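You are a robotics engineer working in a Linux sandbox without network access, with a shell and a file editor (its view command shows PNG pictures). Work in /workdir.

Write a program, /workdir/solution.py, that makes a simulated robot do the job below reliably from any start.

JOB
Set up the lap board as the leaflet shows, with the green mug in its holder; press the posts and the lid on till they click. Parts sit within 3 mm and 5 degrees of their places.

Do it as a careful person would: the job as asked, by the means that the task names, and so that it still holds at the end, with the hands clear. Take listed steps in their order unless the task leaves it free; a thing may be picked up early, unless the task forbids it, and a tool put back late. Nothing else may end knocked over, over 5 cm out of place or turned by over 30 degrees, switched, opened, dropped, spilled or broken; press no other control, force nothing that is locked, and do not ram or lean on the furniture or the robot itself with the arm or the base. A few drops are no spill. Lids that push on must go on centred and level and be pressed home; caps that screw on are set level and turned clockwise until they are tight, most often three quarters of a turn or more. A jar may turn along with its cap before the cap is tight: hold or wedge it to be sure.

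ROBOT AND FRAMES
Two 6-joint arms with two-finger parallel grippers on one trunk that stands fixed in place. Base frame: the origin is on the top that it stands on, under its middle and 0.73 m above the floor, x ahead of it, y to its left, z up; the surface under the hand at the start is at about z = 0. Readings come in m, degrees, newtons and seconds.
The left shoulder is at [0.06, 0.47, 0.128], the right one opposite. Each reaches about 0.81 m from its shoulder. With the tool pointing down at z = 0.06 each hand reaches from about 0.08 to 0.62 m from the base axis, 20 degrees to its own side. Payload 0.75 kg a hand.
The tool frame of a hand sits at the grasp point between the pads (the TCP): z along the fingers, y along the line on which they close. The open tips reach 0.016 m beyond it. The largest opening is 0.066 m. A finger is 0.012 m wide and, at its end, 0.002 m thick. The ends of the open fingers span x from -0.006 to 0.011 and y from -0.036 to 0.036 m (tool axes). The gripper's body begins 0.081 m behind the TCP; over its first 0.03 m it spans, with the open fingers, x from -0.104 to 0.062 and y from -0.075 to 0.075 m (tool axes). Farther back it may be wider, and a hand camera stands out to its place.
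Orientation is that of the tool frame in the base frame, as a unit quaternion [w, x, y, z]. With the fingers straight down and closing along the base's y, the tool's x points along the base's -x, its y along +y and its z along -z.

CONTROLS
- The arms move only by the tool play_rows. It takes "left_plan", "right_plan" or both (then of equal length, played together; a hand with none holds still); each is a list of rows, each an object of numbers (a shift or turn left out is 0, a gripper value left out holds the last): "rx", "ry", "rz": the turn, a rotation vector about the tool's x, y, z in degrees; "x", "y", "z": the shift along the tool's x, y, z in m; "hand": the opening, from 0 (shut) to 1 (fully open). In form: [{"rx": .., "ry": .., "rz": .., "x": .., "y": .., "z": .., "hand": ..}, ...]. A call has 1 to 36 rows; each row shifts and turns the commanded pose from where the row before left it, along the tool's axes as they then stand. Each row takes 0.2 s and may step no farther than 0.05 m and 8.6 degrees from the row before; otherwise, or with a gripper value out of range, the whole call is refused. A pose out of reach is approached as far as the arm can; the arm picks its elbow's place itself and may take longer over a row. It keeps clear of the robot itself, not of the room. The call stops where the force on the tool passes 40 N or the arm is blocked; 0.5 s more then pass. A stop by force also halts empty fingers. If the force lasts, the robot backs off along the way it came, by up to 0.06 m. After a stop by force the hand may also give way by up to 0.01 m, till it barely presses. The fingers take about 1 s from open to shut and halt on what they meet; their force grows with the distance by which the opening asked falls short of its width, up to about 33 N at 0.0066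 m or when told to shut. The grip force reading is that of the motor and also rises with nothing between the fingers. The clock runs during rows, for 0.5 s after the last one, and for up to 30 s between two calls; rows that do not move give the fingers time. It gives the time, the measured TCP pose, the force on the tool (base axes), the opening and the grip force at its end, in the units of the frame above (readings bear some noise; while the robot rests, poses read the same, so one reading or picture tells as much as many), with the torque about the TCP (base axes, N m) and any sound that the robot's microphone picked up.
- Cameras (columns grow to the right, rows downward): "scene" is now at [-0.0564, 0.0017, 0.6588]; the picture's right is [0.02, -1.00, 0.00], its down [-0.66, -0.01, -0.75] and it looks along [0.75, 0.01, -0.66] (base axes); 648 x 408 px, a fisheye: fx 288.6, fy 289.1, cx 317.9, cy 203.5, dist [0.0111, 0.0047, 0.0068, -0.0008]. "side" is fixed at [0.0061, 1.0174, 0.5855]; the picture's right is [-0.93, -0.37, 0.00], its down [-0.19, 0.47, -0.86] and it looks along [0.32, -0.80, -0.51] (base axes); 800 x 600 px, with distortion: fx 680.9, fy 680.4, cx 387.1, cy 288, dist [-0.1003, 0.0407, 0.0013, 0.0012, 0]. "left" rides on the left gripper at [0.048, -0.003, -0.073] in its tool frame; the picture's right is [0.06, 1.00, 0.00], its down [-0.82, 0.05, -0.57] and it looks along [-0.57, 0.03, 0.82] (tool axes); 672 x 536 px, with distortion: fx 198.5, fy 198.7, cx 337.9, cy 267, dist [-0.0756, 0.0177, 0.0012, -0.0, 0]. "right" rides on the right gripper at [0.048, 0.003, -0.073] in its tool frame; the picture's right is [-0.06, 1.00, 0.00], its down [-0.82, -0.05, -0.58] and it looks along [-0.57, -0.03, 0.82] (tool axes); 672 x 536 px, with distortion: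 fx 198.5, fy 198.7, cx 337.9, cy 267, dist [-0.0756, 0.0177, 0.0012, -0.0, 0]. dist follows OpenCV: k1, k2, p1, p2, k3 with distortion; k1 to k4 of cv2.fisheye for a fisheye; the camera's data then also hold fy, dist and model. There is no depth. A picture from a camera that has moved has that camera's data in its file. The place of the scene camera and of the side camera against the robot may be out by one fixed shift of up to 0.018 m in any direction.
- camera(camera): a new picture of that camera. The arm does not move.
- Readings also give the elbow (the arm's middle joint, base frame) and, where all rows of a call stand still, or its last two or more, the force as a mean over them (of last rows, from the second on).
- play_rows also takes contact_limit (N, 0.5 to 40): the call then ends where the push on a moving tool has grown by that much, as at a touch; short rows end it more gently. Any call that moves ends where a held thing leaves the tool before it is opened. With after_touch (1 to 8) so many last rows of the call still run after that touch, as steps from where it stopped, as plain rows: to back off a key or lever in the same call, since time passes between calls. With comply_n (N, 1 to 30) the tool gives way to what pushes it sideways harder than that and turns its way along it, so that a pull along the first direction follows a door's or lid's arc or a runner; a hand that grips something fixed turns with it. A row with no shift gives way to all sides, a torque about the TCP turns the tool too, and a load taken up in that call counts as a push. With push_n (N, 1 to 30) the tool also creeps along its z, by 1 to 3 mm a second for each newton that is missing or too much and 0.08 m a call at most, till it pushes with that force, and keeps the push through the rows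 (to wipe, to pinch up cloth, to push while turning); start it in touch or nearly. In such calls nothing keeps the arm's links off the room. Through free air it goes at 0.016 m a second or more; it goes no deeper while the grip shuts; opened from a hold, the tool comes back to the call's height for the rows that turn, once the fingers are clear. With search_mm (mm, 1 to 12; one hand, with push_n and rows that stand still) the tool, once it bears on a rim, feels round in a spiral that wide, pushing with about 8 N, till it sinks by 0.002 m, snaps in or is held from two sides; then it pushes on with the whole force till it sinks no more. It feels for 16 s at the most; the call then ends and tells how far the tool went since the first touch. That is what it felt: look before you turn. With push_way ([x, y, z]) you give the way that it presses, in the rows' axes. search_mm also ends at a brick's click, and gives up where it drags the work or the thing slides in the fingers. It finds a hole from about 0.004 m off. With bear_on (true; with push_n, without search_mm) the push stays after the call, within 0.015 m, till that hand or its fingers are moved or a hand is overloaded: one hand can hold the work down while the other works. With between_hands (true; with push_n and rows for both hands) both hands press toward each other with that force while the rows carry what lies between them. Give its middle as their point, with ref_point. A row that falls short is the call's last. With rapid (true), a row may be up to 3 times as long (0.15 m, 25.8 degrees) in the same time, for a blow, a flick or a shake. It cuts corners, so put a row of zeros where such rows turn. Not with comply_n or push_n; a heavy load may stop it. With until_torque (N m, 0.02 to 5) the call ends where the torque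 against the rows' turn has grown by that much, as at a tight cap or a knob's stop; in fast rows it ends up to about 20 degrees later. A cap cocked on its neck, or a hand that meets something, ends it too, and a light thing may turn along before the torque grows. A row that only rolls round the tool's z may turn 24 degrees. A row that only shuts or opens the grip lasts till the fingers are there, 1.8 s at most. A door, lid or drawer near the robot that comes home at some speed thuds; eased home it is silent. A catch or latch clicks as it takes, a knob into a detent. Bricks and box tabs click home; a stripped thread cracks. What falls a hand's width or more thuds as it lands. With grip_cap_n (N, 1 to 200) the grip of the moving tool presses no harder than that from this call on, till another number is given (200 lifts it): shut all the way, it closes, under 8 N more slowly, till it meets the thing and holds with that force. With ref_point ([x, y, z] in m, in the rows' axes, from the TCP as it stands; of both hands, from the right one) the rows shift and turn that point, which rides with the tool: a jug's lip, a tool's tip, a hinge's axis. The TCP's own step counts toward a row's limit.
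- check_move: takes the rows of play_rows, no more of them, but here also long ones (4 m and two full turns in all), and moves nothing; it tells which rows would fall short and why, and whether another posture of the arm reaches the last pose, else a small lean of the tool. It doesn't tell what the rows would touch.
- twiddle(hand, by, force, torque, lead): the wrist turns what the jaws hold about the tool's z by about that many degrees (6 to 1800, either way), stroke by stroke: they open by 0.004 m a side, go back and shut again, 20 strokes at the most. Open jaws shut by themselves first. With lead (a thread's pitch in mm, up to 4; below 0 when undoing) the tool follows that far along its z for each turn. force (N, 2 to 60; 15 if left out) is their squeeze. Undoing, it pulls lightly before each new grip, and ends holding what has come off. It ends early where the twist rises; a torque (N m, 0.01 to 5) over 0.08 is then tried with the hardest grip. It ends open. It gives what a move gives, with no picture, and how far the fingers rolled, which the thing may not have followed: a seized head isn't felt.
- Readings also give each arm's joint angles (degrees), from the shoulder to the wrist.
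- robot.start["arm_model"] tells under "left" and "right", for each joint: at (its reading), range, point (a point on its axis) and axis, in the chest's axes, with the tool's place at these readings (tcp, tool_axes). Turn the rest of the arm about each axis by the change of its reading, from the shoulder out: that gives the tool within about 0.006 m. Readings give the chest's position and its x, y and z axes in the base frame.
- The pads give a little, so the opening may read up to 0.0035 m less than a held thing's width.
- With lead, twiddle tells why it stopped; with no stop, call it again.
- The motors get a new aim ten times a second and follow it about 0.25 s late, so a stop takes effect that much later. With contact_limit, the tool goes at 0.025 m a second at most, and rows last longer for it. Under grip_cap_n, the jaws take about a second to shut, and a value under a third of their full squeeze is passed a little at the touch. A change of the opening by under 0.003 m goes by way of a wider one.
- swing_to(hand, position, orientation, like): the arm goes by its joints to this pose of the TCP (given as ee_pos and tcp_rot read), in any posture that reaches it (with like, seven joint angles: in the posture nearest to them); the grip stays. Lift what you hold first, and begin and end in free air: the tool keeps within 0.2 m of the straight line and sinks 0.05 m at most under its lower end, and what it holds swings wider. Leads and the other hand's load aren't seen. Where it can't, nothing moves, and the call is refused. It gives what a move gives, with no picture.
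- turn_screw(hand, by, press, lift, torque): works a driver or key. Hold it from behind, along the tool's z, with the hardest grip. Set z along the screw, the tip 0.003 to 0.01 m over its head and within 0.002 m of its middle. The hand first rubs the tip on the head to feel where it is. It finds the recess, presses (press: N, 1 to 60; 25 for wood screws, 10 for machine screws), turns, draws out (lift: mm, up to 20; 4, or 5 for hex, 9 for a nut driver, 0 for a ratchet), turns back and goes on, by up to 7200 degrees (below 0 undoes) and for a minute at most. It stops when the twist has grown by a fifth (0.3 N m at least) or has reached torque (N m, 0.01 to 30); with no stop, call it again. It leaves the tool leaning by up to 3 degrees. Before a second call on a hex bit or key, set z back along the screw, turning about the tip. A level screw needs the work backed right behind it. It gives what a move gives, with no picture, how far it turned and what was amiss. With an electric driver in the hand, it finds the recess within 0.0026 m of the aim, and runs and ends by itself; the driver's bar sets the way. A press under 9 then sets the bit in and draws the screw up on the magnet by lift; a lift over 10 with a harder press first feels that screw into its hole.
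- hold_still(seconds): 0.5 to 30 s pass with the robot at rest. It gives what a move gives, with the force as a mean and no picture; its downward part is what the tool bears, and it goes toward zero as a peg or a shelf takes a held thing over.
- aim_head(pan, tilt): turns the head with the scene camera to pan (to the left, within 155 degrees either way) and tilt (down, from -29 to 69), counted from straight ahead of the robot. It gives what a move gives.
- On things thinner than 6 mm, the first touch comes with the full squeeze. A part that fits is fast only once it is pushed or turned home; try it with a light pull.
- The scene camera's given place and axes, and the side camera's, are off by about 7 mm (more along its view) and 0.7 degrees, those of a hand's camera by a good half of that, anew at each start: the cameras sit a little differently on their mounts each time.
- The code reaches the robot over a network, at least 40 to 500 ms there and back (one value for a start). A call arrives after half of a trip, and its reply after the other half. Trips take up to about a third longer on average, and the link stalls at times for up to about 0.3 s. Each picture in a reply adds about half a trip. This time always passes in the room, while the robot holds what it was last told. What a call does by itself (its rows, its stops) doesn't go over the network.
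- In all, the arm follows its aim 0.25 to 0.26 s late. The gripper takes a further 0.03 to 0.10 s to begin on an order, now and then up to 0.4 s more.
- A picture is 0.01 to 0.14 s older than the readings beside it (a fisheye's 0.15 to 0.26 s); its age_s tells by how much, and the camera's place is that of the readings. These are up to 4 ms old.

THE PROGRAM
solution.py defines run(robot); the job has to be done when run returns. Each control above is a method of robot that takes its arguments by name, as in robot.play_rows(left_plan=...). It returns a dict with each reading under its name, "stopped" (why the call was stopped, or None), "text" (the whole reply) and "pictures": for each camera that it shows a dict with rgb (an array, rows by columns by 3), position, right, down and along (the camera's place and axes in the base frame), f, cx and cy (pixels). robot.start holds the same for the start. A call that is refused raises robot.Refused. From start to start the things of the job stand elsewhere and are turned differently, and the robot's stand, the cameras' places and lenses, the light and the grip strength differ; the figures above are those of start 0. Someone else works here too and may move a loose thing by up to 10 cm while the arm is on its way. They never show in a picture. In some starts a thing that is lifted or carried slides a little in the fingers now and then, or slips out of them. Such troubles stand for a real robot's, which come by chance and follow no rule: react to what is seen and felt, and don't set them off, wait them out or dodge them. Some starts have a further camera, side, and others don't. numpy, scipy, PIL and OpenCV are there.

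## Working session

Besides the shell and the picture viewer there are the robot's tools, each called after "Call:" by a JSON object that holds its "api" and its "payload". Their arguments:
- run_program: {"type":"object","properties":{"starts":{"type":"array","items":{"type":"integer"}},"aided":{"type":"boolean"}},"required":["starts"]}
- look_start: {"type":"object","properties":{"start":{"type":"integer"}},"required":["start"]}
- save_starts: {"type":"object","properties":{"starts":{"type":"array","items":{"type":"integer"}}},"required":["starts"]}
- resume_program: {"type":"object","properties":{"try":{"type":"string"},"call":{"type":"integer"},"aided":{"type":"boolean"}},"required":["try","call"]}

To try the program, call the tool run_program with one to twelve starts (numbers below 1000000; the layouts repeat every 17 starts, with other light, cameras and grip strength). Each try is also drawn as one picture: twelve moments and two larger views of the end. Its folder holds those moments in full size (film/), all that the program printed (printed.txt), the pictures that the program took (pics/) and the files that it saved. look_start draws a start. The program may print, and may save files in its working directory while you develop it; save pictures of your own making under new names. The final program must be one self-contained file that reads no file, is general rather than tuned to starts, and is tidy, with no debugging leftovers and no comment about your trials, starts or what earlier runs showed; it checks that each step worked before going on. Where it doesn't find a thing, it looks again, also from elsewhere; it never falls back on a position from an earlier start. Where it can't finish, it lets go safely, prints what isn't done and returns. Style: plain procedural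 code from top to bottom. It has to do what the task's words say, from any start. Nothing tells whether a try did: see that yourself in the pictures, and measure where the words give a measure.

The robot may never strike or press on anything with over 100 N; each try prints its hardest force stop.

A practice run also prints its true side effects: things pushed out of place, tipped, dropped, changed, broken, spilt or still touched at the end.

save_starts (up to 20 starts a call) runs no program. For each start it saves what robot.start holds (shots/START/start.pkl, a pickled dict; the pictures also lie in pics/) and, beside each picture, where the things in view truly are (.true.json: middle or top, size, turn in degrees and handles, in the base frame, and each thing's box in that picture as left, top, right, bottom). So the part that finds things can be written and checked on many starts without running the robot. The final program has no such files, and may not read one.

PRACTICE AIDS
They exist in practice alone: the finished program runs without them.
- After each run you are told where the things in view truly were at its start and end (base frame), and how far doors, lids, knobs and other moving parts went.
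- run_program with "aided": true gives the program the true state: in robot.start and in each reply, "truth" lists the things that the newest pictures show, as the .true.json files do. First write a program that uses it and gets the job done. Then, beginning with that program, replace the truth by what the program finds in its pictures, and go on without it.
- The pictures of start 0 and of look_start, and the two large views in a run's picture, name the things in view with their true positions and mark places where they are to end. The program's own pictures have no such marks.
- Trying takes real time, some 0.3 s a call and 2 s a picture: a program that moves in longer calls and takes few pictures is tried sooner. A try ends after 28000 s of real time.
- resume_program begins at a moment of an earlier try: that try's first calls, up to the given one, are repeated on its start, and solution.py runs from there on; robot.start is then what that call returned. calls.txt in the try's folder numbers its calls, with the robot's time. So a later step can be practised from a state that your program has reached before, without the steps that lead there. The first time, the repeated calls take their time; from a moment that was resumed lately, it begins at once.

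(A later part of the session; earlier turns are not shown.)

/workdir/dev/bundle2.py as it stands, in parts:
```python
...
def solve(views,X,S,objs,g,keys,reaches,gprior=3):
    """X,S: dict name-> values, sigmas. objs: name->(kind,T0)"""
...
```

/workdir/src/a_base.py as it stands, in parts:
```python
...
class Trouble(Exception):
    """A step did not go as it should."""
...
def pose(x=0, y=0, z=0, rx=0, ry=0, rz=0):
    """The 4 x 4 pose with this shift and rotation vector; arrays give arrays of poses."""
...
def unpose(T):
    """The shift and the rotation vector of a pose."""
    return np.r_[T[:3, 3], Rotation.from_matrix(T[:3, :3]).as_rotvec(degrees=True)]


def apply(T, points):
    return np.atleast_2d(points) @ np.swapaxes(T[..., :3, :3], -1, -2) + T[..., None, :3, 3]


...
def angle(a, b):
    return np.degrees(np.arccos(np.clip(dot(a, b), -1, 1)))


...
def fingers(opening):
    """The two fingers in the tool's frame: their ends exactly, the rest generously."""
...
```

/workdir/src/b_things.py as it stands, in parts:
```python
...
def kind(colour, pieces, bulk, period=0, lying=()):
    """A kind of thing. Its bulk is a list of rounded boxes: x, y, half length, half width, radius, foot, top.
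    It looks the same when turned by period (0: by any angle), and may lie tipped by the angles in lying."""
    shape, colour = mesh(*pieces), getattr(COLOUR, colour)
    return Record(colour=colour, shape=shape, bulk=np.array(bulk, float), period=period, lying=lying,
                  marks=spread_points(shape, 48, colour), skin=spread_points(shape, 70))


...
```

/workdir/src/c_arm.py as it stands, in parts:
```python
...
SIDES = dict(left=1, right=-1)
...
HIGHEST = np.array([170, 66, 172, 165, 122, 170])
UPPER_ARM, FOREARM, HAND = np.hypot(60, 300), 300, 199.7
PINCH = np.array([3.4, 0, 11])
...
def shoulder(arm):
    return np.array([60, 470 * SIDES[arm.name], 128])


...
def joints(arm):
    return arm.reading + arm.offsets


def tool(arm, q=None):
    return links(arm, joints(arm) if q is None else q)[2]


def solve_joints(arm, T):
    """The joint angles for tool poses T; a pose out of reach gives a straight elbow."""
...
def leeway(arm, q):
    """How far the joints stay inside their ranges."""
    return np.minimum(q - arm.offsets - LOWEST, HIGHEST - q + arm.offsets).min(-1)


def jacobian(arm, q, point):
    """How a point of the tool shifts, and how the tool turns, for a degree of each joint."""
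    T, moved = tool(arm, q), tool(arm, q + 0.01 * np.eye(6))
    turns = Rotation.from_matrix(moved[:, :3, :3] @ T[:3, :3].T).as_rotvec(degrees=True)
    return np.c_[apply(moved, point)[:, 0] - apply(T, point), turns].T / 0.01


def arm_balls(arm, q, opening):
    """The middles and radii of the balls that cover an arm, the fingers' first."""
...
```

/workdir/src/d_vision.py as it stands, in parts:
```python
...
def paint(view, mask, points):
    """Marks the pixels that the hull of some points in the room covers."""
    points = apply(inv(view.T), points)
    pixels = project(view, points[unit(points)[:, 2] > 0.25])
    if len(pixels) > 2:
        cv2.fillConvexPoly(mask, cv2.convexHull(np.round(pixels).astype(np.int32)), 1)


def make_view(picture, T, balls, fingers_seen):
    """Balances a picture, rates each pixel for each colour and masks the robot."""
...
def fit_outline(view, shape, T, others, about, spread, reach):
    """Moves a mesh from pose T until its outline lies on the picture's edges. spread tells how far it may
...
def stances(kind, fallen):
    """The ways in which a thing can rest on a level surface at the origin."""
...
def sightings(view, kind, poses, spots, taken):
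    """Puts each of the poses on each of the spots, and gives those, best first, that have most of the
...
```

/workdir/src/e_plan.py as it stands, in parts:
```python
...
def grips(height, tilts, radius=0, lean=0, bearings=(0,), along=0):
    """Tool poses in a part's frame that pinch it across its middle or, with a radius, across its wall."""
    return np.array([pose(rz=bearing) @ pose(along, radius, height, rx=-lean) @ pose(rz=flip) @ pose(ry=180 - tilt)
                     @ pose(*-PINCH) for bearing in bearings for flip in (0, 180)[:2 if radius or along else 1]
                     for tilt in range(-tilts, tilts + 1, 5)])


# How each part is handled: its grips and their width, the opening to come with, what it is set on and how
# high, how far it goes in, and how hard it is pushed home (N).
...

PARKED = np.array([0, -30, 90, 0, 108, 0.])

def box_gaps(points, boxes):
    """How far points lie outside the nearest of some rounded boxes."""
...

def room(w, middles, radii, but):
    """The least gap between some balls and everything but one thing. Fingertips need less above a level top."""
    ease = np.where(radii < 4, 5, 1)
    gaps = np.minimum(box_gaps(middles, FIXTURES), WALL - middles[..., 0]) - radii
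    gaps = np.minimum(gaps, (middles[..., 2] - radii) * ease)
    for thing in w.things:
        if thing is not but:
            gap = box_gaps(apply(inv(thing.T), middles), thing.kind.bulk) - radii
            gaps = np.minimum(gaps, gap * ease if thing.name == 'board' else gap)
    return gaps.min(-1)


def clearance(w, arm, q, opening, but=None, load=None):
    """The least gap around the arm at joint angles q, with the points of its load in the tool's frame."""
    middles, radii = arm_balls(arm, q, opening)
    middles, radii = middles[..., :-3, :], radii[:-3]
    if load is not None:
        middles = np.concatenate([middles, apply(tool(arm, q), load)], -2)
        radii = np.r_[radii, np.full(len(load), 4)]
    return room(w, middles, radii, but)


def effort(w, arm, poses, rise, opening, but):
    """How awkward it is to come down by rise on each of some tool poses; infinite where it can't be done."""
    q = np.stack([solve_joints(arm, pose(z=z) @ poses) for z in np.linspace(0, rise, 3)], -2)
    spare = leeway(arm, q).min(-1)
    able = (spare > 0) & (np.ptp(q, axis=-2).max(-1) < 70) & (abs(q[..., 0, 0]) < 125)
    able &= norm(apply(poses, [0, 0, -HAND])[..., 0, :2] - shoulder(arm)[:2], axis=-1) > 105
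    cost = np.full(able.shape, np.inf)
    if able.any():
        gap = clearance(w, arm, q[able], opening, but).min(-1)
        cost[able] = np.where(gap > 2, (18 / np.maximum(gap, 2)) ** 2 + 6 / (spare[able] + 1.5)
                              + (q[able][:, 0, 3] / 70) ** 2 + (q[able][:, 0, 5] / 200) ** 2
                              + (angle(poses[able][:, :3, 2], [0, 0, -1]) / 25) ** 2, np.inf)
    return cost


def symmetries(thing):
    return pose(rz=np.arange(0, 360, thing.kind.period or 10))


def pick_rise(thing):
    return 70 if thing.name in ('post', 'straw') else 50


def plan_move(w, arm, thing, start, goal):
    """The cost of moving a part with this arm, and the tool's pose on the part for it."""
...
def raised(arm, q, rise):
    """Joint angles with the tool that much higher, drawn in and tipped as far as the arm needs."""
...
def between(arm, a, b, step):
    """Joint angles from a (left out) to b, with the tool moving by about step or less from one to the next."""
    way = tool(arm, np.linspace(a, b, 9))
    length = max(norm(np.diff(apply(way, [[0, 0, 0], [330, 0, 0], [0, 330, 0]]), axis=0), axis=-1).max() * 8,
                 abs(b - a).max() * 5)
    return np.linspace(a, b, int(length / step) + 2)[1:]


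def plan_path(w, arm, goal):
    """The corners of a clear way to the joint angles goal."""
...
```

```bash
cd /workdir && cat > src/f_motion.py <<'E'
# ---------------------------------------------------------------- moving

# For each joint: N mm per degree, and the degrees by which friction holds it back.
STIFFNESS = np.radians([77, 225, 215, 47, 80, 47]) * 1000
STICTION = np.array([0.27, 0.75, 0.35, 0.1, 0.25, 0.3])


def read(w, reply):
    """Takes in a reply: the joint angles, refined by the finer reading of the TCP, the openings and clicks."""
    for arm in w.arms:
        side = SIDES[arm.name]
        q = np.delete(reply[arm.name + '_joint angles'], 2) * [-side, 1, 1, -side, 1, -side]
        slopes = jacobian(arm, q, [0, 0, 0])[:3]
        miss = np.multiply(reply[arm.name + '_ee_pos'], 1000) - tool(arm, q)[:3, 3]
        arm.reading = q + slopes.T @ np.linalg.solve(slopes @ slopes.T + 3 * np.eye(3), miss)
        arm.opening = reply[arm.name + '_opening'] * 1000
        arm.force = np.array(reply[arm.name + '_ft_force'])
    w.clicks += 'click' in reply['text']


def sag(arm, q):
    """How far the arm's weight draws the joints from their command."""
    upper, fore, hand = np.sin(np.radians(np.cumsum(q[[1, 2, 4]]) + [11, 0, 0]))
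    return arm.bias + [0, 0.85 * upper + 0.55 * fore + 0.07 * hand, 0.55 * fore + 0.07 * hand, 0, 0.2 * hand, 0]


def anchor(w, arm):
    """Sets the command, from which rows count, to a known pose where the arm is."""
    command = arm.reading - sag(arm, arm.reading)
    T = tool(arm, command)
    read(w, w.robot.swing_to(hand=arm.name, position=(T[:3, 3] / 1000).tolist(),
                             orientation=np.roll(Rotation.from_matrix(T[:3, :3]).as_quat(), 1).tolist()))
    arm.command, arm.anchored = command, True


def play(w, arm, commands):
    """Takes the command through a list of joint angles."""
    commands = np.vstack([between(arm, a, b, 45) for a, b in zip([arm.command] + commands, commands)])
    for some in np.array_split(commands, (len(commands) + 35) // 36):
        poses = tool(arm, np.vstack([arm.command, some]))
        steps = unpose(inv(poses[:-1]) @ poses[1:]) / [1000, 1000, 1000, 1, 1, 1]
        rows = [dict(zip(('x', 'y', 'z', 'rx', 'ry', 'rz'), step)) for step in steps.tolist()]
        reply = w.robot.play_rows(**{arm.name + '_plan': rows})
        read(w, reply)
        arm.command = some[-1]
        if reply['stopped']:
            arm.command, arm.anchored = arm.reading - sag(arm, arm.reading), False
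            raise Trouble('the %s arm stopped: %s' % (arm.name, reply['stopped']))


def follow(w, arm, way, free=True):
    """Moves through a list of joint angles, leading by sag and friction. In free air it learns from the miss."""
    leads = STICTION * np.clip(np.diff([joints(arm), *way], axis=0) / 0.08, -1, 1)
    play(w, arm, [q - arm.offsets - sag(arm, q) + lead for q, lead in zip(way, leads)])
    arm.bias = arm.bias + free * 0.5 * np.clip(joints(arm) - way[-1], -1, 1)


def glide(w, arm, T, step=15, free=True):
    """Moves the tool in a straight line to the pose T."""
    now = tool(arm)
    change = unpose(inv(now) @ T)
    count = int(max(norm(change[:3]) / step, norm(change[3:]) / 4)) + 1
    way = solve_joints(arm, now @ pose(*np.outer(change, np.arange(1, count + 1) / count)))
    if leeway(arm, way).min() < -LEEWAY:
        raise Trouble('a pose is out of reach')
    follow(w, arm, way, free)


def travel(w, arm, goal):
    """Moves to the joint angles goal by a clear way."""
    corners = [joints(arm)] + plan_path(w, arm, goal)
    way = np.vstack([between(arm, a, b, 30 if arm.held else 40) for a, b in zip(corners, corners[1:])])
    follow(w, arm, way)
    if not arm.anchored:
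        anchor(w, arm)


def settle(w, arm, T, point, tolerance):
    """Nudges the tool until a point of it is where the pose T has it. The wrist alone makes fine corrections."""
    scale = np.array([tolerance, tolerance, 1.5, 1.2, 1.2, 1.2])
    for _ in range(10):
        q, now = joints(arm), tool(arm)
        miss = np.r_[(apply(T, point) - apply(now, point))[0], unpose(T @ inv(now))[3:]] / scale
        if max(norm(miss[:2]), abs(miss[2:]).max()) < 1:
            return
        slopes = jacobian(arm, q, point) / scale[:, None]
        step = np.r_[0, 0, 0, np.linalg.lstsq(slopes[:, 3:], miss, rcond=None)[0]]
        if abs(miss - slopes @ step).max() > 0.75:
            step = np.linalg.solve(slopes, miss)
        follow(w, arm, [q + step])


def press(w, arm, T, point, forces):
    """Bears on a point of the tool, which is held up at the pose T, with one force (N) after the other."""
    q = solve_joints(arm, T)
    slopes = np.degrees(jacobian(arm, q, point)[:3])
    play(w, arm, [q - arm.offsets - sag(arm, q) + slopes.T @ force / STIFFNESS for force in np.array(forces)])


def set_fingers(w, arm, opening, squeeze=200):
    read(w, w.robot.play_rows(**{arm.name + '_plan': [{'hand': min(opening / 66, 1)}]}, grip_cap_n=squeeze))


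def park(w, arm):
    if abs(joints(arm) - PARKED).max() > 12:
        travel(w, arm, PARKED)


E
cat > src/g_look.py <<'E'
# ---------------------------------------------------------------- finding things

def camera_pose(picture):
    turn = Rotation.from_matrix(np.transpose([picture['right'], picture['down'], picture['along']]))
    return pose(*np.multiply(picture['position'], 1000), *turn.as_rotvec(degrees=True))


def look(w, arm=None):
    """A view from an arm's camera, or from the scene camera."""
    read(w, w.robot.hold_still(seconds=0.5))
    name = arm.name if arm else 'scene'
    picture = w.robot.camera(camera=name)['pictures'][name]
    balls = [arm_balls(other, joints(other), other.opening) for other in w.arms if other is not arm]
    balls = [np.concatenate(each) for each in zip(*balls)]
    if arm:
        return make_view(picture, tool(arm) @ arm.mount, balls, [(fingers(arm.opening), tool(arm))])
    return make_view(picture, camera_pose(picture) @ w.scene_error, balls, [])


def fit_thing(w, view, thing, T, about, spread, reach):
    others = [(other.kind.shape, other.T) for other in w.things if other is not thing]
    return fit_outline(view, thing.kind.shape, T, view.fingers + others, about, spread, reach)


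def fit_resting(w, view, thing, T, point=(0, 0, 0)):
    """Fits a thing that rests near the pose T: it keeps its height and tilt, and is truest at point."""
    about = pose(*apply(T, point)[0])
    far = norm(about[:3, 3] - view.T[:3, 3])
    reach = np.clip((25 if thing.name in ('board', 'leaflet') else 10) * view.lens['f'] / far, 5, 13)
    fit = fit_thing(w, view, thing, T, about, [10, 10, far / 200, 0.3, 0.3, 10], reach)
    fit.T = about @ pose(*unpose(inv(about) @ fit.T @ inv(T) @ about) * [1, 1, 0, 0, 0, 1]) @ inv(about) @ T
    return fit


def shift(w, thing, T):
    """Notes a thing's new pose, and takes along what stands on it."""
    for other in w.things:
        if other.on is thing:
            shift(w, other, T @ inv(thing.T) @ other.T)
    thing.T = T


def named(w, name):
    return next((thing for thing in w.things if thing.name == name), None)


def search(w, view, thing, fallen=False):
    """The best fit of a thing anywhere in a view that no other thing accounts for."""
    taken = view.robot.copy()
    for shape, T in view.fingers:
        for side in (1, -1):
            paint(view, taken, apply(T, shape.corners[shape.corners[:, 1] * side > 0]))
    spots = TABLE.copy()
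    others = [other for other in w.things if other is not thing and other.on is not thing]
    for other in others:
        inside = box_gaps(apply(inv(other.T), spots + [0, 0, 1]), other.kind.bulk) < 0
        if other.name == 'board':
            spots[inside, 2] = TOP
        elif other.name == 'leaflet' or other.kind.colour == thing.kind.colour:
            paint(view, taken, apply(other.T, other.kind.shape.corners))
    poses = stances(thing.kind, fallen)
    if thing.name == 'leaflet':
        poses = poses[:3] + poses[-2:]
    if thing.name == 'straw' and not fallen:
        poses = [pose(z=5)]
        spots = spots[norm(spots - named(w, 'block').T[:3, 3], axis=1) < 25]
    found = sightings(view, thing.kind, poses, spots, taken)
    if thing.name in ('board', 'spoon'):
        found += [T @ pose(rz=180) for T in found]
    fits = [fit_resting(w, view, thing, T) for T in found]
    return max(fits, key=lambda fit: fit.share, default=Record(share=0))


def find_all(w):
    """Finds every thing with the scene camera."""
    w.things = []
    view = look(w)
    for name in list(KINDS) + ['post', 'post']:
        thing = Record(name=name, kind=KINDS[name], T=None, on=named(w, 'block') if name == 'straw' else None)
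        fit = search(w, view, thing)
        if fit.share < 0.7:
            raise Trouble('the %s is nowhere to be seen' % name)
        thing.T = fit.T
        w.things.append(thing)


def locate(w, view, thing, point=(0, 0, 0)):
    """Measures a thing anew where it was, or else where it is now. Tells whether the view shows it."""
    fit = fit_resting(w, view, thing, thing.T, point)
    if fit.share < 0.7:
        fit = search(w, view, thing)
    if fit.share >= 0.7:
        shift(w, thing, fit.T)
    return fit.share >= 0.7


def survey(w):
    """Follows up with the scene camera whatever has been moved."""
    view = look(w)
    for thing in w.things:
        if not thing.on and all(arm.held is not thing for arm in w.arms):
            before = thing.T
            if locate(w, view, thing) and norm(thing.T[:3, 3] - before[:3, 3]) < 6:
                shift(w, thing, before)


# ---------------------------------------------------------------- calibration

def viewpoints(w, arm, count):
    """Joint angles from which the hand camera sees the whole board, as unlike each other as may be."""
    middle = named(w, 'board').T[:3, 3]
    x, y, _ = middle - shoulder(arm)
    aside, tilt, roll, far = np.reshape(np.meshgrid([0, -15, 15, -30, 30], [30, 0, 15, 45], [0, -60, 60],
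                                                    [220, 180, 260]), (4, -1))
    q = solve_joints(arm, pose(*middle, rz=np.degrees(np.arctan2(y, x))) @ pose(rx=aside) @ pose(ry=180 - tilt)
                     @ pose(z=-far, rz=roll))
    q = q[(leeway(arm, q) > 5) & (clearance(w, arm, q, 66) > 70)]
    if len(q) < count:
        raise Trouble('there is no room to look at the board')
    chosen = [q[0]]
    while len(chosen) < count:
        chosen.append(q[norm((q[:, None] - chosen) * [1, 1, 1, 1, 1, 0.5], axis=-1).min(1).argmax()])
    return chosen[:1] + sorted(chosen[1:], key=lambda q: q[5])


def measurement(view, fit, about):
    """A fitted pose in the camera's frame, with the weights for its errors."""
    doubt = 4 * inv(fit.firmness)[:6, :6] + np.diag([0.2, 0.2, 0.2, 0.06, 0.06, 0.06]) ** 2
    return Record(T=inv(view.T) @ fit.T @ about, weights=inv(np.linalg.cholesky(doubt)))


def measure_board(w, view):
    """The board's pose in a view whose own pose may be well off."""
    board = named(w, 'board')
    fit = fit_thing(w, view, board, board.T, board.T, [30, 30, 15, 5, 5, 8], 45 if view.fingers else 13)
    if fit.share < 0.75:
        fit = max([fit_thing(w, view, board, board.T @ pose(x, y), board.T, [30, 30, 15, 5, 5, 8], 24)
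                   for x in (-30, 0, 30) for y in (-30, 0, 30)], key=lambda fit: fit.count)
    fit = fit_thing(w, view, board, fit.T, fit.T, [30, 30, 30, 8, 8, 8], 4)
    return measurement(view, fit, pose()) if fit.share > 0.75 else None


def measure_fingers(arm, view):
    """The pose of the point between the open fingers in the hand camera's frame."""
    shape, T = view.fingers[0]
    fit = fit_outline(view, shape, T, [], T @ pose(*PINCH), [6, 6, 6, 1, 1, 1], 18)
    return measurement(view, fit, pose(*PINCH)) if fit.share > 0.75 else None


def adjust(w, shots):
    """Finds the joints' offsets, the cameras' mounts and the board's pose that explain the shots best."""
    board = named(w, 'board')
    level = pose(*unpose(board.T) * [1, 1, 0, 0, 0, 1])
    spread = np.array([[3, 1, 1, 5, 2, 5], [4, 4, 4, 0.4, 0.4, 0.4]] * 2
                      + [[12, 12, 12, 0.7, 0.7, 0.7], [99, 99, 0.3, 0.02, 0.02, 20]])

    def errors(x):
        rows = x.reshape(6, 6) * spread
        for arm, offsets, mount in zip(w.arms, rows[0:4:2], rows[1:4:2]):
            arm.offsets, arm.mount = offsets, pose(*mount) @ arm.given_mount
        w.scene_error, board.T = pose(*rows[4]), level @ pose(*rows[5])
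        misses = [x]
        for arm, reading, target, seen in shots:
            if target == 'fingers':
                expected = inv(arm.mount) @ pose(*PINCH)
            else:
                expected = inv(tool(arm, reading + arm.offsets) @ arm.mount if arm else reading @ w.scene_error) @ board.T
            misses.append(seen.weights @ unpose(inv(seen.T) @ expected))
        return np.concatenate(misses)

    w.calibration = least_squares(errors, w.calibration, loss='soft_l1', f_scale=2, max_nfev=6).x
    w.misses = errors(w.calibration)
    w.calibration[30:] = 0
    board.T = pose(*unpose(board.T) * [1, 1, 0, 0, 0, 1])


def calibrate(w):
    """Looks at the board with all cameras to learn where the arms and the cameras truly are."""
    view = look(w)
    shots = [(None, camera_pose(view.lens), 'board', measure_board(w, view))]
    for arm in w.arms:
        for q in viewpoints(w, arm, 6):
            travel(w, arm, q)
            view = look(w, arm)
            shots += [(arm, arm.reading, 'board', measure_board(w, view)),
                      (arm, arm.reading, 'fingers', measure_fingers(arm, view))]
            shots = [shot for shot in shots if shot[3]]
            adjust(w, shots)
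        targets = [target for by, _, target, _ in shots if by is arm]
        if targets.count('board') < 3 or 'fingers' not in targets:
            raise Trouble('the %s arm could not be calibrated' % arm.name)
        park(w, arm)


E
cat > src/h_work.py <<'E'
# ---------------------------------------------------------------- handling the parts

def measure_hold(w, arm, view):
    """Measures how the part sits in the fingers."""
    thing = arm.held
    fit = fit_thing(w, view, thing, tool(arm) @ arm.hold, tool(arm) @ pose(*PINCH), PARTS[thing.name].play, 18)
    if fit.share < 0.55:
        raise Trouble('the %s is not in the fingers as it should be' % thing.name)
    thing.T, arm.hold = fit.T, inv(tool(arm)) @ fit.T


def pick(w, arm, thing, goal):
    """Grips a part in a way that suits its goal, and lifts it."""
    part = PARTS[thing.name]
    set_fingers(w, arm, 66)
    for _ in range(4):
        grip, before = plan_move(w, arm, thing, thing.T, goal)[1], thing.T
        if grip is None:
            raise Trouble('the %s is out of reach' % thing.name)
        travel(w, arm, solve_joints(arm, pose(z=pick_rise(thing)) @ thing.T @ grip))
        if not locate(w, look(w, arm), thing):
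            raise Trouble('the %s is not where it was' % thing.name)
        if norm(thing.T[:3, 3] - before[:3, 3]) < 15:
            break
    set_fingers(w, arm, part.opening)
    above = apply(thing.T, thing.kind.skin)[:, 2].max() - apply(thing.T @ grip, PINCH)[0, 2] + 10
    glide(w, arm, pose(z=above) @ thing.T @ grip)
    settle(w, arm, pose(z=above) @ thing.T @ grip, PINCH, 1.5)
    locate(w, look(w, arm), thing)
    settle(w, arm, pose(z=above) @ thing.T @ grip, PINCH, 1)
    glide(w, arm, thing.T @ grip, 10)
    settle(w, arm, thing.T @ grip, PINCH, 0.8)
    arm.hold = inv(tool(arm)) @ thing.T
    set_fingers(w, arm, 0, part.squeeze)
    if not part.width - 7 < arm.opening < part.width + 6:
        raise Trouble('the fingers missed the %s' % thing.name)
    arm.held, thing.on = thing, None
    glide(w, arm, pose(z=pick_rise(thing)) @ tool(arm), 10)
    measure_hold(w, arm, look(w, arm))


def seat(w, arm, goal, part):
    """Lowers the held part to the pose goal and pushes it home."""
    T, foot = goal @ inv(arm.hold), arm.hold[:3, 3]
    for height in np.linspace(part.depth - 6, 2, part.depth // 22 + 1)[:99 * (part.depth > 12)]:
        glide(w, arm, pose(z=height) @ T, 6, free=False)
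    glide(w, arm, T, 4, free=False)
    clicks = w.clicks
    press(w, arm, T, foot, np.linspace([0, 0, 0], [0, 0, -min(part.push, 5)], 3))
    if tool(arm)[2, 3] - T[2, 3] > 4:
        press(w, arm, T, foot, [(a * np.cos(a) / 3, a * np.sin(a) / 3, -4) for a in np.arange(0, 12, 0.7)] + [(0, 0, -4)])
    if part.push > 5:
        for force in np.arange(10, part.push + 1, 5):
            press(w, arm, T, foot, [(0, 0, 2.5 - force), (0, 0, -force)])
            if w.clicks > clicks:
                break
        press(w, arm, tool(arm), foot, np.linspace([0, 0, -force], [0, 0, -3], 4))
    press(w, arm, tool(arm), foot, [(0, 0, 0)])


def place(w, arm, base, spot):
    """Carries the held part to a spot on its base, sets it there and lets go."""
    thing = arm.held
    part = PARTS[thing.name]
    spots = spot @ symmetries(thing)
    costs = effort(w, arm, base.T @ spots @ inv(arm.hold), part.depth + 20, part.width + 12, thing)
    if costs.min() == np.inf:
        raise Trouble('the place of the %s is out of reach' % thing.name)
    spot = spots[costs.argmin()]
    travel(w, arm, solve_joints(arm, pose(z=part.depth + 20) @ base.T @ spot @ inv(arm.hold)))
    for height, tolerance in ((6, 1.5), (3, 0.6)):
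        view = look(w, arm)
        measure_hold(w, arm, view)
        locate(w, view, base, spot[:3, 3] + [0, 0, part.depth])
        settle(w, arm, pose(z=part.depth + height) @ base.T @ spot @ inv(arm.hold), arm.hold[:3, 3], tolerance)
    seat(w, arm, base.T @ spot, part)
    measure_hold(w, arm, look(w, arm))
    set_fingers(w, arm, part.width + 12)
    arm.held, thing.on = None, base
    glide(w, arm, pose(z=pick_rise(thing) - 15) @ tool(arm), 10)
    view = look(w, arm)
    thing.T = base.T @ spot
    locate(w, view, base, spot[:3, 3])
    fit_thing(w, view, thing, thing.T, thing.T, [3, 3, 3, 3, 3, 3], 10)


def run(robot):
    w = Record(robot=robot, things=[], clicks=0, scene_error=pose(), calibration=np.zeros(36),
               arms=[Record(name=name, offsets=np.zeros(6), bias=np.zeros(6), held=None) for name in SIDES])
    read(w, robot.start)
    for arm in w.arms:
        arm.given_mount = arm.mount = inv(tool(arm)) @ camera_pose(robot.start['pictures'][arm.name])
    robot.aim_head(pan=0, tilt=58)
    for arm in w.arms:
        anchor(w, arm)
        follow(w, arm, between(arm, joints(arm), raised(arm, joints(arm), 330 - tool(arm)[2, 3]), 30))
        park(w, arm)
    find_all(w)
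    calibrate(w)
    find_all(w)
    board = named(w, 'board')
    studs = sorted(np.add(HOLDER, LUGS), key=lambda at: -norm(apply(board.T, [*at, 0]) - shoulder(w.arms[0])))
    for name, at in ([('pad', HOLDER)] + [('post', at) for at in studs]
                     + [('ring', HOLDER), ('mug', HOLDER), ('lid', (0, 0)), ('straw', (0, 0)), ('cup', CUP_RIM),
                        ('bowl', BOWL_RIM), ('spoon', SLOT)]):
        part = PARTS[name]
        base, spot = named(w, part.base), pose(*at, part.seat)
        options = [(plan_move(w, arm, thing, thing.T, base.T @ spot)[0], arm, thing) for thing in w.things
                   if thing.name == name and thing.on is not base for arm in w.arms]
        cost, arm, thing = min(options, key=lambda option: option[0])
        try:
            pick(w, arm, thing, base.T @ spot)
            place(w, arm, base, spot)
        except Trouble as trouble:
            print(name, trouble)
            set_fingers(w, arm, 66)
            arm.held = None
            follow(w, arm, between(arm, joints(arm), raised(arm, joints(arm), 60), 15))
        park(w, arm)
        survey(w)
E
python - <<'E'
import re
p='/workdir/src/a_base.py';s=open(p).read()
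s=s.replace('''    return np.r_[T[:3, 3], Rotation.from_matrix(T[:3, :3]).as_rotvec(degrees=True)]''','''    return np.concatenate([T[..., :3, 3], Rotation.from_matrix(T[..., :3, :3]).as_rotvec(degrees=True)], -1)''')
open(p,'w').write(s)
p='/workdir/src/c_arm.py';s=open(p).read()
s=s.replace('''UPPER_ARM, FOREARM''','''LEEWAY = 12
UPPER_ARM, FOREARM''',1)
open(p,'w').write(s)
p='/workdir/src/e_plan.py';s=open(p).read()
a=s.index('# How each part');b=s.index('PARKED =')
s=s[:a]+'''def part(grips, width, opening, depth, base='board', seat=TOP, push=3, squeeze=200, play=(3, 1.5, 3, 1, 6, 1)):
    """How a part is handled: its grips and their width, the opening to come with, how deep it goes in, what
    it is set on and how high, how hard it is pushed home and gripped (N), and its play in the fingers."""
    return Record(**locals())


PARTS = dict(
    pad=part(grips(10, 30), 58, 66, 5),
    post=part(grips(38, 60), 20, 44, 12, push=30),
    ring=part(grips(8, 35, 42.6, bearings=(35, 60, 85)), 9, 30, 22, seat=75, play=(2, 2, 2, 4, 4, 4)),
    mug=part(grips(110, 45, 39, 4), 3, 24, 64, seat=29, play=(2, 2, 2, 4, 4, 6)),
    lid=part(grips(19, 40), 24, 46, 8, 'mug', 118, push=30),
    straw=part(grips(172, 80), 8, 34, 145, 'lid', -114, push=1),
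    cup=part(grips(26, 55), 39, 60, 9),
    bowl=part(grips(31, 35, 51, 15), 3, 24, 8, play=(2, 2, 2, 4, 4, 6)),
    spoon=part(np.vstack([grips(16, 45, along=x) for x in (15, 30)]), 26, 46, 8))

'''+s[b:]
s=s.replace('''def room(w, middles, radii, but):
    """The least gap between some balls and everything but one thing. Fingertips need less above a level top."""
    ease = np.where(radii < 4, 5, 1)
''','''def room(w, middles, radii, but, ease):
    """The least gap between some balls and everything but one thing. Gaps under fingertips count ease times."""
    ease = np.where(radii < 4, ease, 1)
''')
s=s.replace('opening, but=None, load=None):','opening, but=None, load=None, ease=1):').replace('return room(w, middles, radii, but)','return room(w, middles, radii, but, ease)').replace('clearance(w, arm, q[able], opening, but)','clearance(w, arm, q[able], opening, but, ease=5)')
open(p,'w').write(s)
E
cat > dev/trace.py <<'E'


# ================================================================ tracing (development only)
import json, pickle, sys, time, traceback, os
np.set_printoptions(suppress=True, linewidth=220, precision=2)
_KIND={'lap board':'board','holder ring':'ring','grip pad':'pad','trial mug':'mug','long straw':'straw','scoop bowl':'bowl','pill cup':'cup','thick-handled spoon':'spoon','holder post':'post','mug lid':'lid','straw block':'block','leaflet':'leaflet'}
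_D = Record(log=None, calls=[], t=0, view=None, fits=[], truth=[], n=0, moves=[], quiet=0, w=None, dir='.', views=[], draw=True)
def _say(*a):
    print('[%d %.0f]' % (len(_D.calls), _D.t), *a, file=_D.log, flush=True)
class _Robot:
    def __init__(s, robot): s._r = robot; s.start = robot.start; s.Refused = robot.Refused
    def __getattr__(s, name):
        def call(**k):
            try: r = getattr(s._r, name)(**k)
            except s._r.Refused as e:
                _D.calls.append((name, k, str(e))); _say('REFUSED', name, e); raise
            c = dict(r); c['pictures'] = {n: dict(p, rgb=cv2.imencode('.png', p['rgb'], [cv2.IMWRITE_PNG_COMPRESSION, 1])[1] if _D.dir == '.' else None) for n, p in (r.get('pictures') or {}).items()}
            _D.calls.append((name, k, c)); _D.t = r.get('t', _D.t)
            if name == 'camera': _D.truth = r.get('truth') or []
            else:
                extra = [l for l in r['text'].split('\n') if l and not l.startswith(('t:', 'left', 'right', 'chest', 'head'))]
                if extra or r['stopped']: _say('TEXT', name, r['stopped'], '|'.join(extra)[:400])
            return r
        return call
def _vs_truth(name, T):
    c = apply(T, KINDS[name].shape.corners); m = KINDS[name].shape.corners; m = apply(T, (m.min(0) + m.max(0)) / 2)[0]
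    ts = [t for t in _D.truth if _KIND.get(t['name']) == name]
    if not ts: return ''
    t = min(ts, key=lambda t: norm(np.array(t['centre']) * 1000 - m)); p = KINDS[name].period
    yaw = (np.degrees(np.arctan2(T[1, 0], T[0, 0])) - t['yaw'] + p / 2) % p - p / 2 if p else 0
    return 'ERR %s yaw %.1f tilt %.1f/%s z %s' % ((m - np.array(t['centre']) * 1000).round(1), yaw, angle(T[:3, 2], [0, 0, 1]), t['tilt'], t['foot_top_z'])
def _flush():
    if _D.view is None or not _D.draw: return
    im = cv2.resize(np.ascontiguousarray(_D.view.lens['rgb'][..., ::-1]), None, fx=2, fy=2, interpolation=cv2.INTER_CUBIC)
    for f in _D.fits:
        if hasattr(f, 'shown'):
            for u, wt, m in zip(*f.shown):
                cv2.circle(im, tuple(np.round(((u + .5) * 2 - .5) * 16).astype(int).tolist()), 20, (0, 0, 255) if wt == 0 else (0, 255, 0) if abs(m) < .8 else (255, 0, 0) if m > 0 else (255, 0, 255), -1, cv2.LINE_AA, 4)
    cv2.imwrite('%s/v%03d.jpg' % (_D.dir, _D.n), im, [cv2.IMWRITE_JPEG_QUALITY, 88]); _D.view = None; _D.fits = []
def _wrap(name):
    def deco(f):
        g = globals().get(name)
        if g: globals()[name] = lambda *a, **k: f(g, *a, **k)
    return deco
@_wrap('look')
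def _(g, w, arm=None):
    _flush(); v = g(w, arm); _D.view = v; _D.n = len(_D.calls); _say('LOOK', arm.name if arm else 'scene', 'v%03d' % _D.n)
    _D.views.append(dict(n=_D.n, arm=arm and arm.name, T=v.T, truth=_D.truth, arms=[{k: (x.name if k == 'held' and x else x) for k, x in vars(a).items()} for a in w.arms], things=[(t.name, t.T) for t in w.things]))
    return v
@_wrap('read')
def _(g, w, r): _D.w = w; return g(w, r)
@_wrap('fit_outline')
def _(g, view, shape, T, others, about, spread, reach, *a, **k):
    f = g(view, shape, T, others, about, spread, reach, *a, **k)
    name = next((n for n, k in KINDS.items() if k.shape is shape), 'fingers')
    if not _D.quiet:
        _D.fits.append(f); _say('  fit', name, 'share %.2f n %d' % (f.share, f.count), 'moved', unpose(inv(about) @ f.T @ inv(T) @ about).round(1), _vs_truth(name, f.T) if name in KINDS else '')
        if _D.views: _D.views[-1].setdefault('fits', []).append((name, T, about, spread, reach, f.T, f.share))
    return f
@_wrap('search')
def _(g, w, view, thing, *a, **k):
    _D.quiet += 1; t0 = time.time()
    try: f = g(w, view, thing, *a, **k)
    finally: _D.quiet -= 1
    _D.fits.append(f); _say('  search', thing.name, a, 'share %.2f' % f.share, (str(unpose(f.T).round(0)) + ' n %d ' % f.count + _vs_truth(thing.name, f.T)) if f.share else '', '%.1fs' % (time.time() - t0)); return f
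@_wrap('adjust')
def _(g, w, shots):
    t0 = time.time(); g(w, shots)
    _say('  adjust', *[np.r_[a.offsets, unpose(a.mount @ inv(a.given_mount))] for a in w.arms], unpose(w.scene_error), _vs_truth('board', named(w, 'board').T), '%.1fs' % (time.time() - t0))
    if hasattr(w, 'misses'): _say('   misses', norm(w.misses[36:].reshape(-1, 6), axis=1).round(1))
@_wrap('follow')
def _(g, w, arm, way, *a, **k):
    q0, b0 = joints(arm), arm.bias; g(w, arm, way, *a, **k)
    _D.moves.append((len(_D.calls), arm.name, q0, np.array(way), joints(arm), arm.command + arm.offsets, b0, a, k))
    _say('    move', arm.name[0], len(way), 'at', apply(tool(arm), PINCH)[0].round(1), 'miss', (apply(tool(arm), PINCH) - apply(tool(arm, way[-1]), PINCH))[0].round(1), (joints(arm) - way[-1]).round(2), 'F', arm.force, 'open %.1f' % arm.opening)
@_wrap('press')
def _(g, w, arm, T, point, forces, *a, **k):
    g(w, arm, T, point, forces, *a, **k); _say('    press', np.round(forces[-1], 1), len(forces), 'miss', (apply(tool(arm), point) - apply(T, point))[0].round(1), unpose(tool(arm) @ inv(T))[3:].round(1), 'F', arm.force, 'open %.1f' % arm.opening, 'clicks', w.clicks)
@_wrap('settle')
def _(g, w, arm, T, point, *a, **k):
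    n = len(_D.calls); r = g(w, arm, T, point, *a, **k); _say('   settle', len(_D.calls) - n, 'miss', (apply(tool(arm), point) - apply(T, point))[0].round(1), unpose(tool(arm) @ inv(T))[3:].round(1), 'bias', arm.bias); return r
@_wrap('set_fingers')
def _(g, w, arm, *a, **k): g(w, arm, *a, **k); _say('   fingers', a, '-> %.1f' % arm.opening, _D.calls[-1][2].get(arm.name + '_grip_force'))
for _n in 'pick place seat park survey calibrate find_all relay recover verify put_down let_go push_home inspect hunt'.split():
    @_wrap(_n)
    def _(g, *a, _n=_n, **k):
        _say(_n.upper(), *[x.name for x in a if hasattr(x, 'name')])
        try: return g(*a, **k)
        except Trouble as e: _say('TROUBLE', _n, e); raise
@_wrap('run')
def _(g, robot):
    _D.log = open(_D.dir + '/log.txt', 'w'); t0 = time.time()
    try: g(_Robot(robot))
    except Exception: _say(traceback.format_exc()); print(traceback.format_exc()[-700:])
    _flush(); _say('END real %.0f cpu %.0f' % (time.time() - t0, time.process_time()))
    pickle.dump((robot.start, _D.calls), open(_D.dir + '/calls.pkl', 'wb')); pickle.dump((_D.moves, _D.views), open(_D.dir + '/data.pkl', 'wb'))
E
cat > dev/build.py <<'E'
import sys,glob
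s=''.join(open(f).read() for f in sorted(glob.glob('/workdir/src/*.py')))
if 'final' in sys.argv: s=''.join(l for l in s.splitlines(True) if not l.rstrip().endswith('#dbg'))
else: s+=open('/workdir/dev/trace.py').read()
compile(s,'solution.py','exec')
open('/workdir/solution.py' if 'tmp' not in sys.argv else '/workdir/tmp/sol.py','w').write(s); print(len(s.splitlines()),'lines')
E
python dev/build.py
```

```text
1148 lines
```

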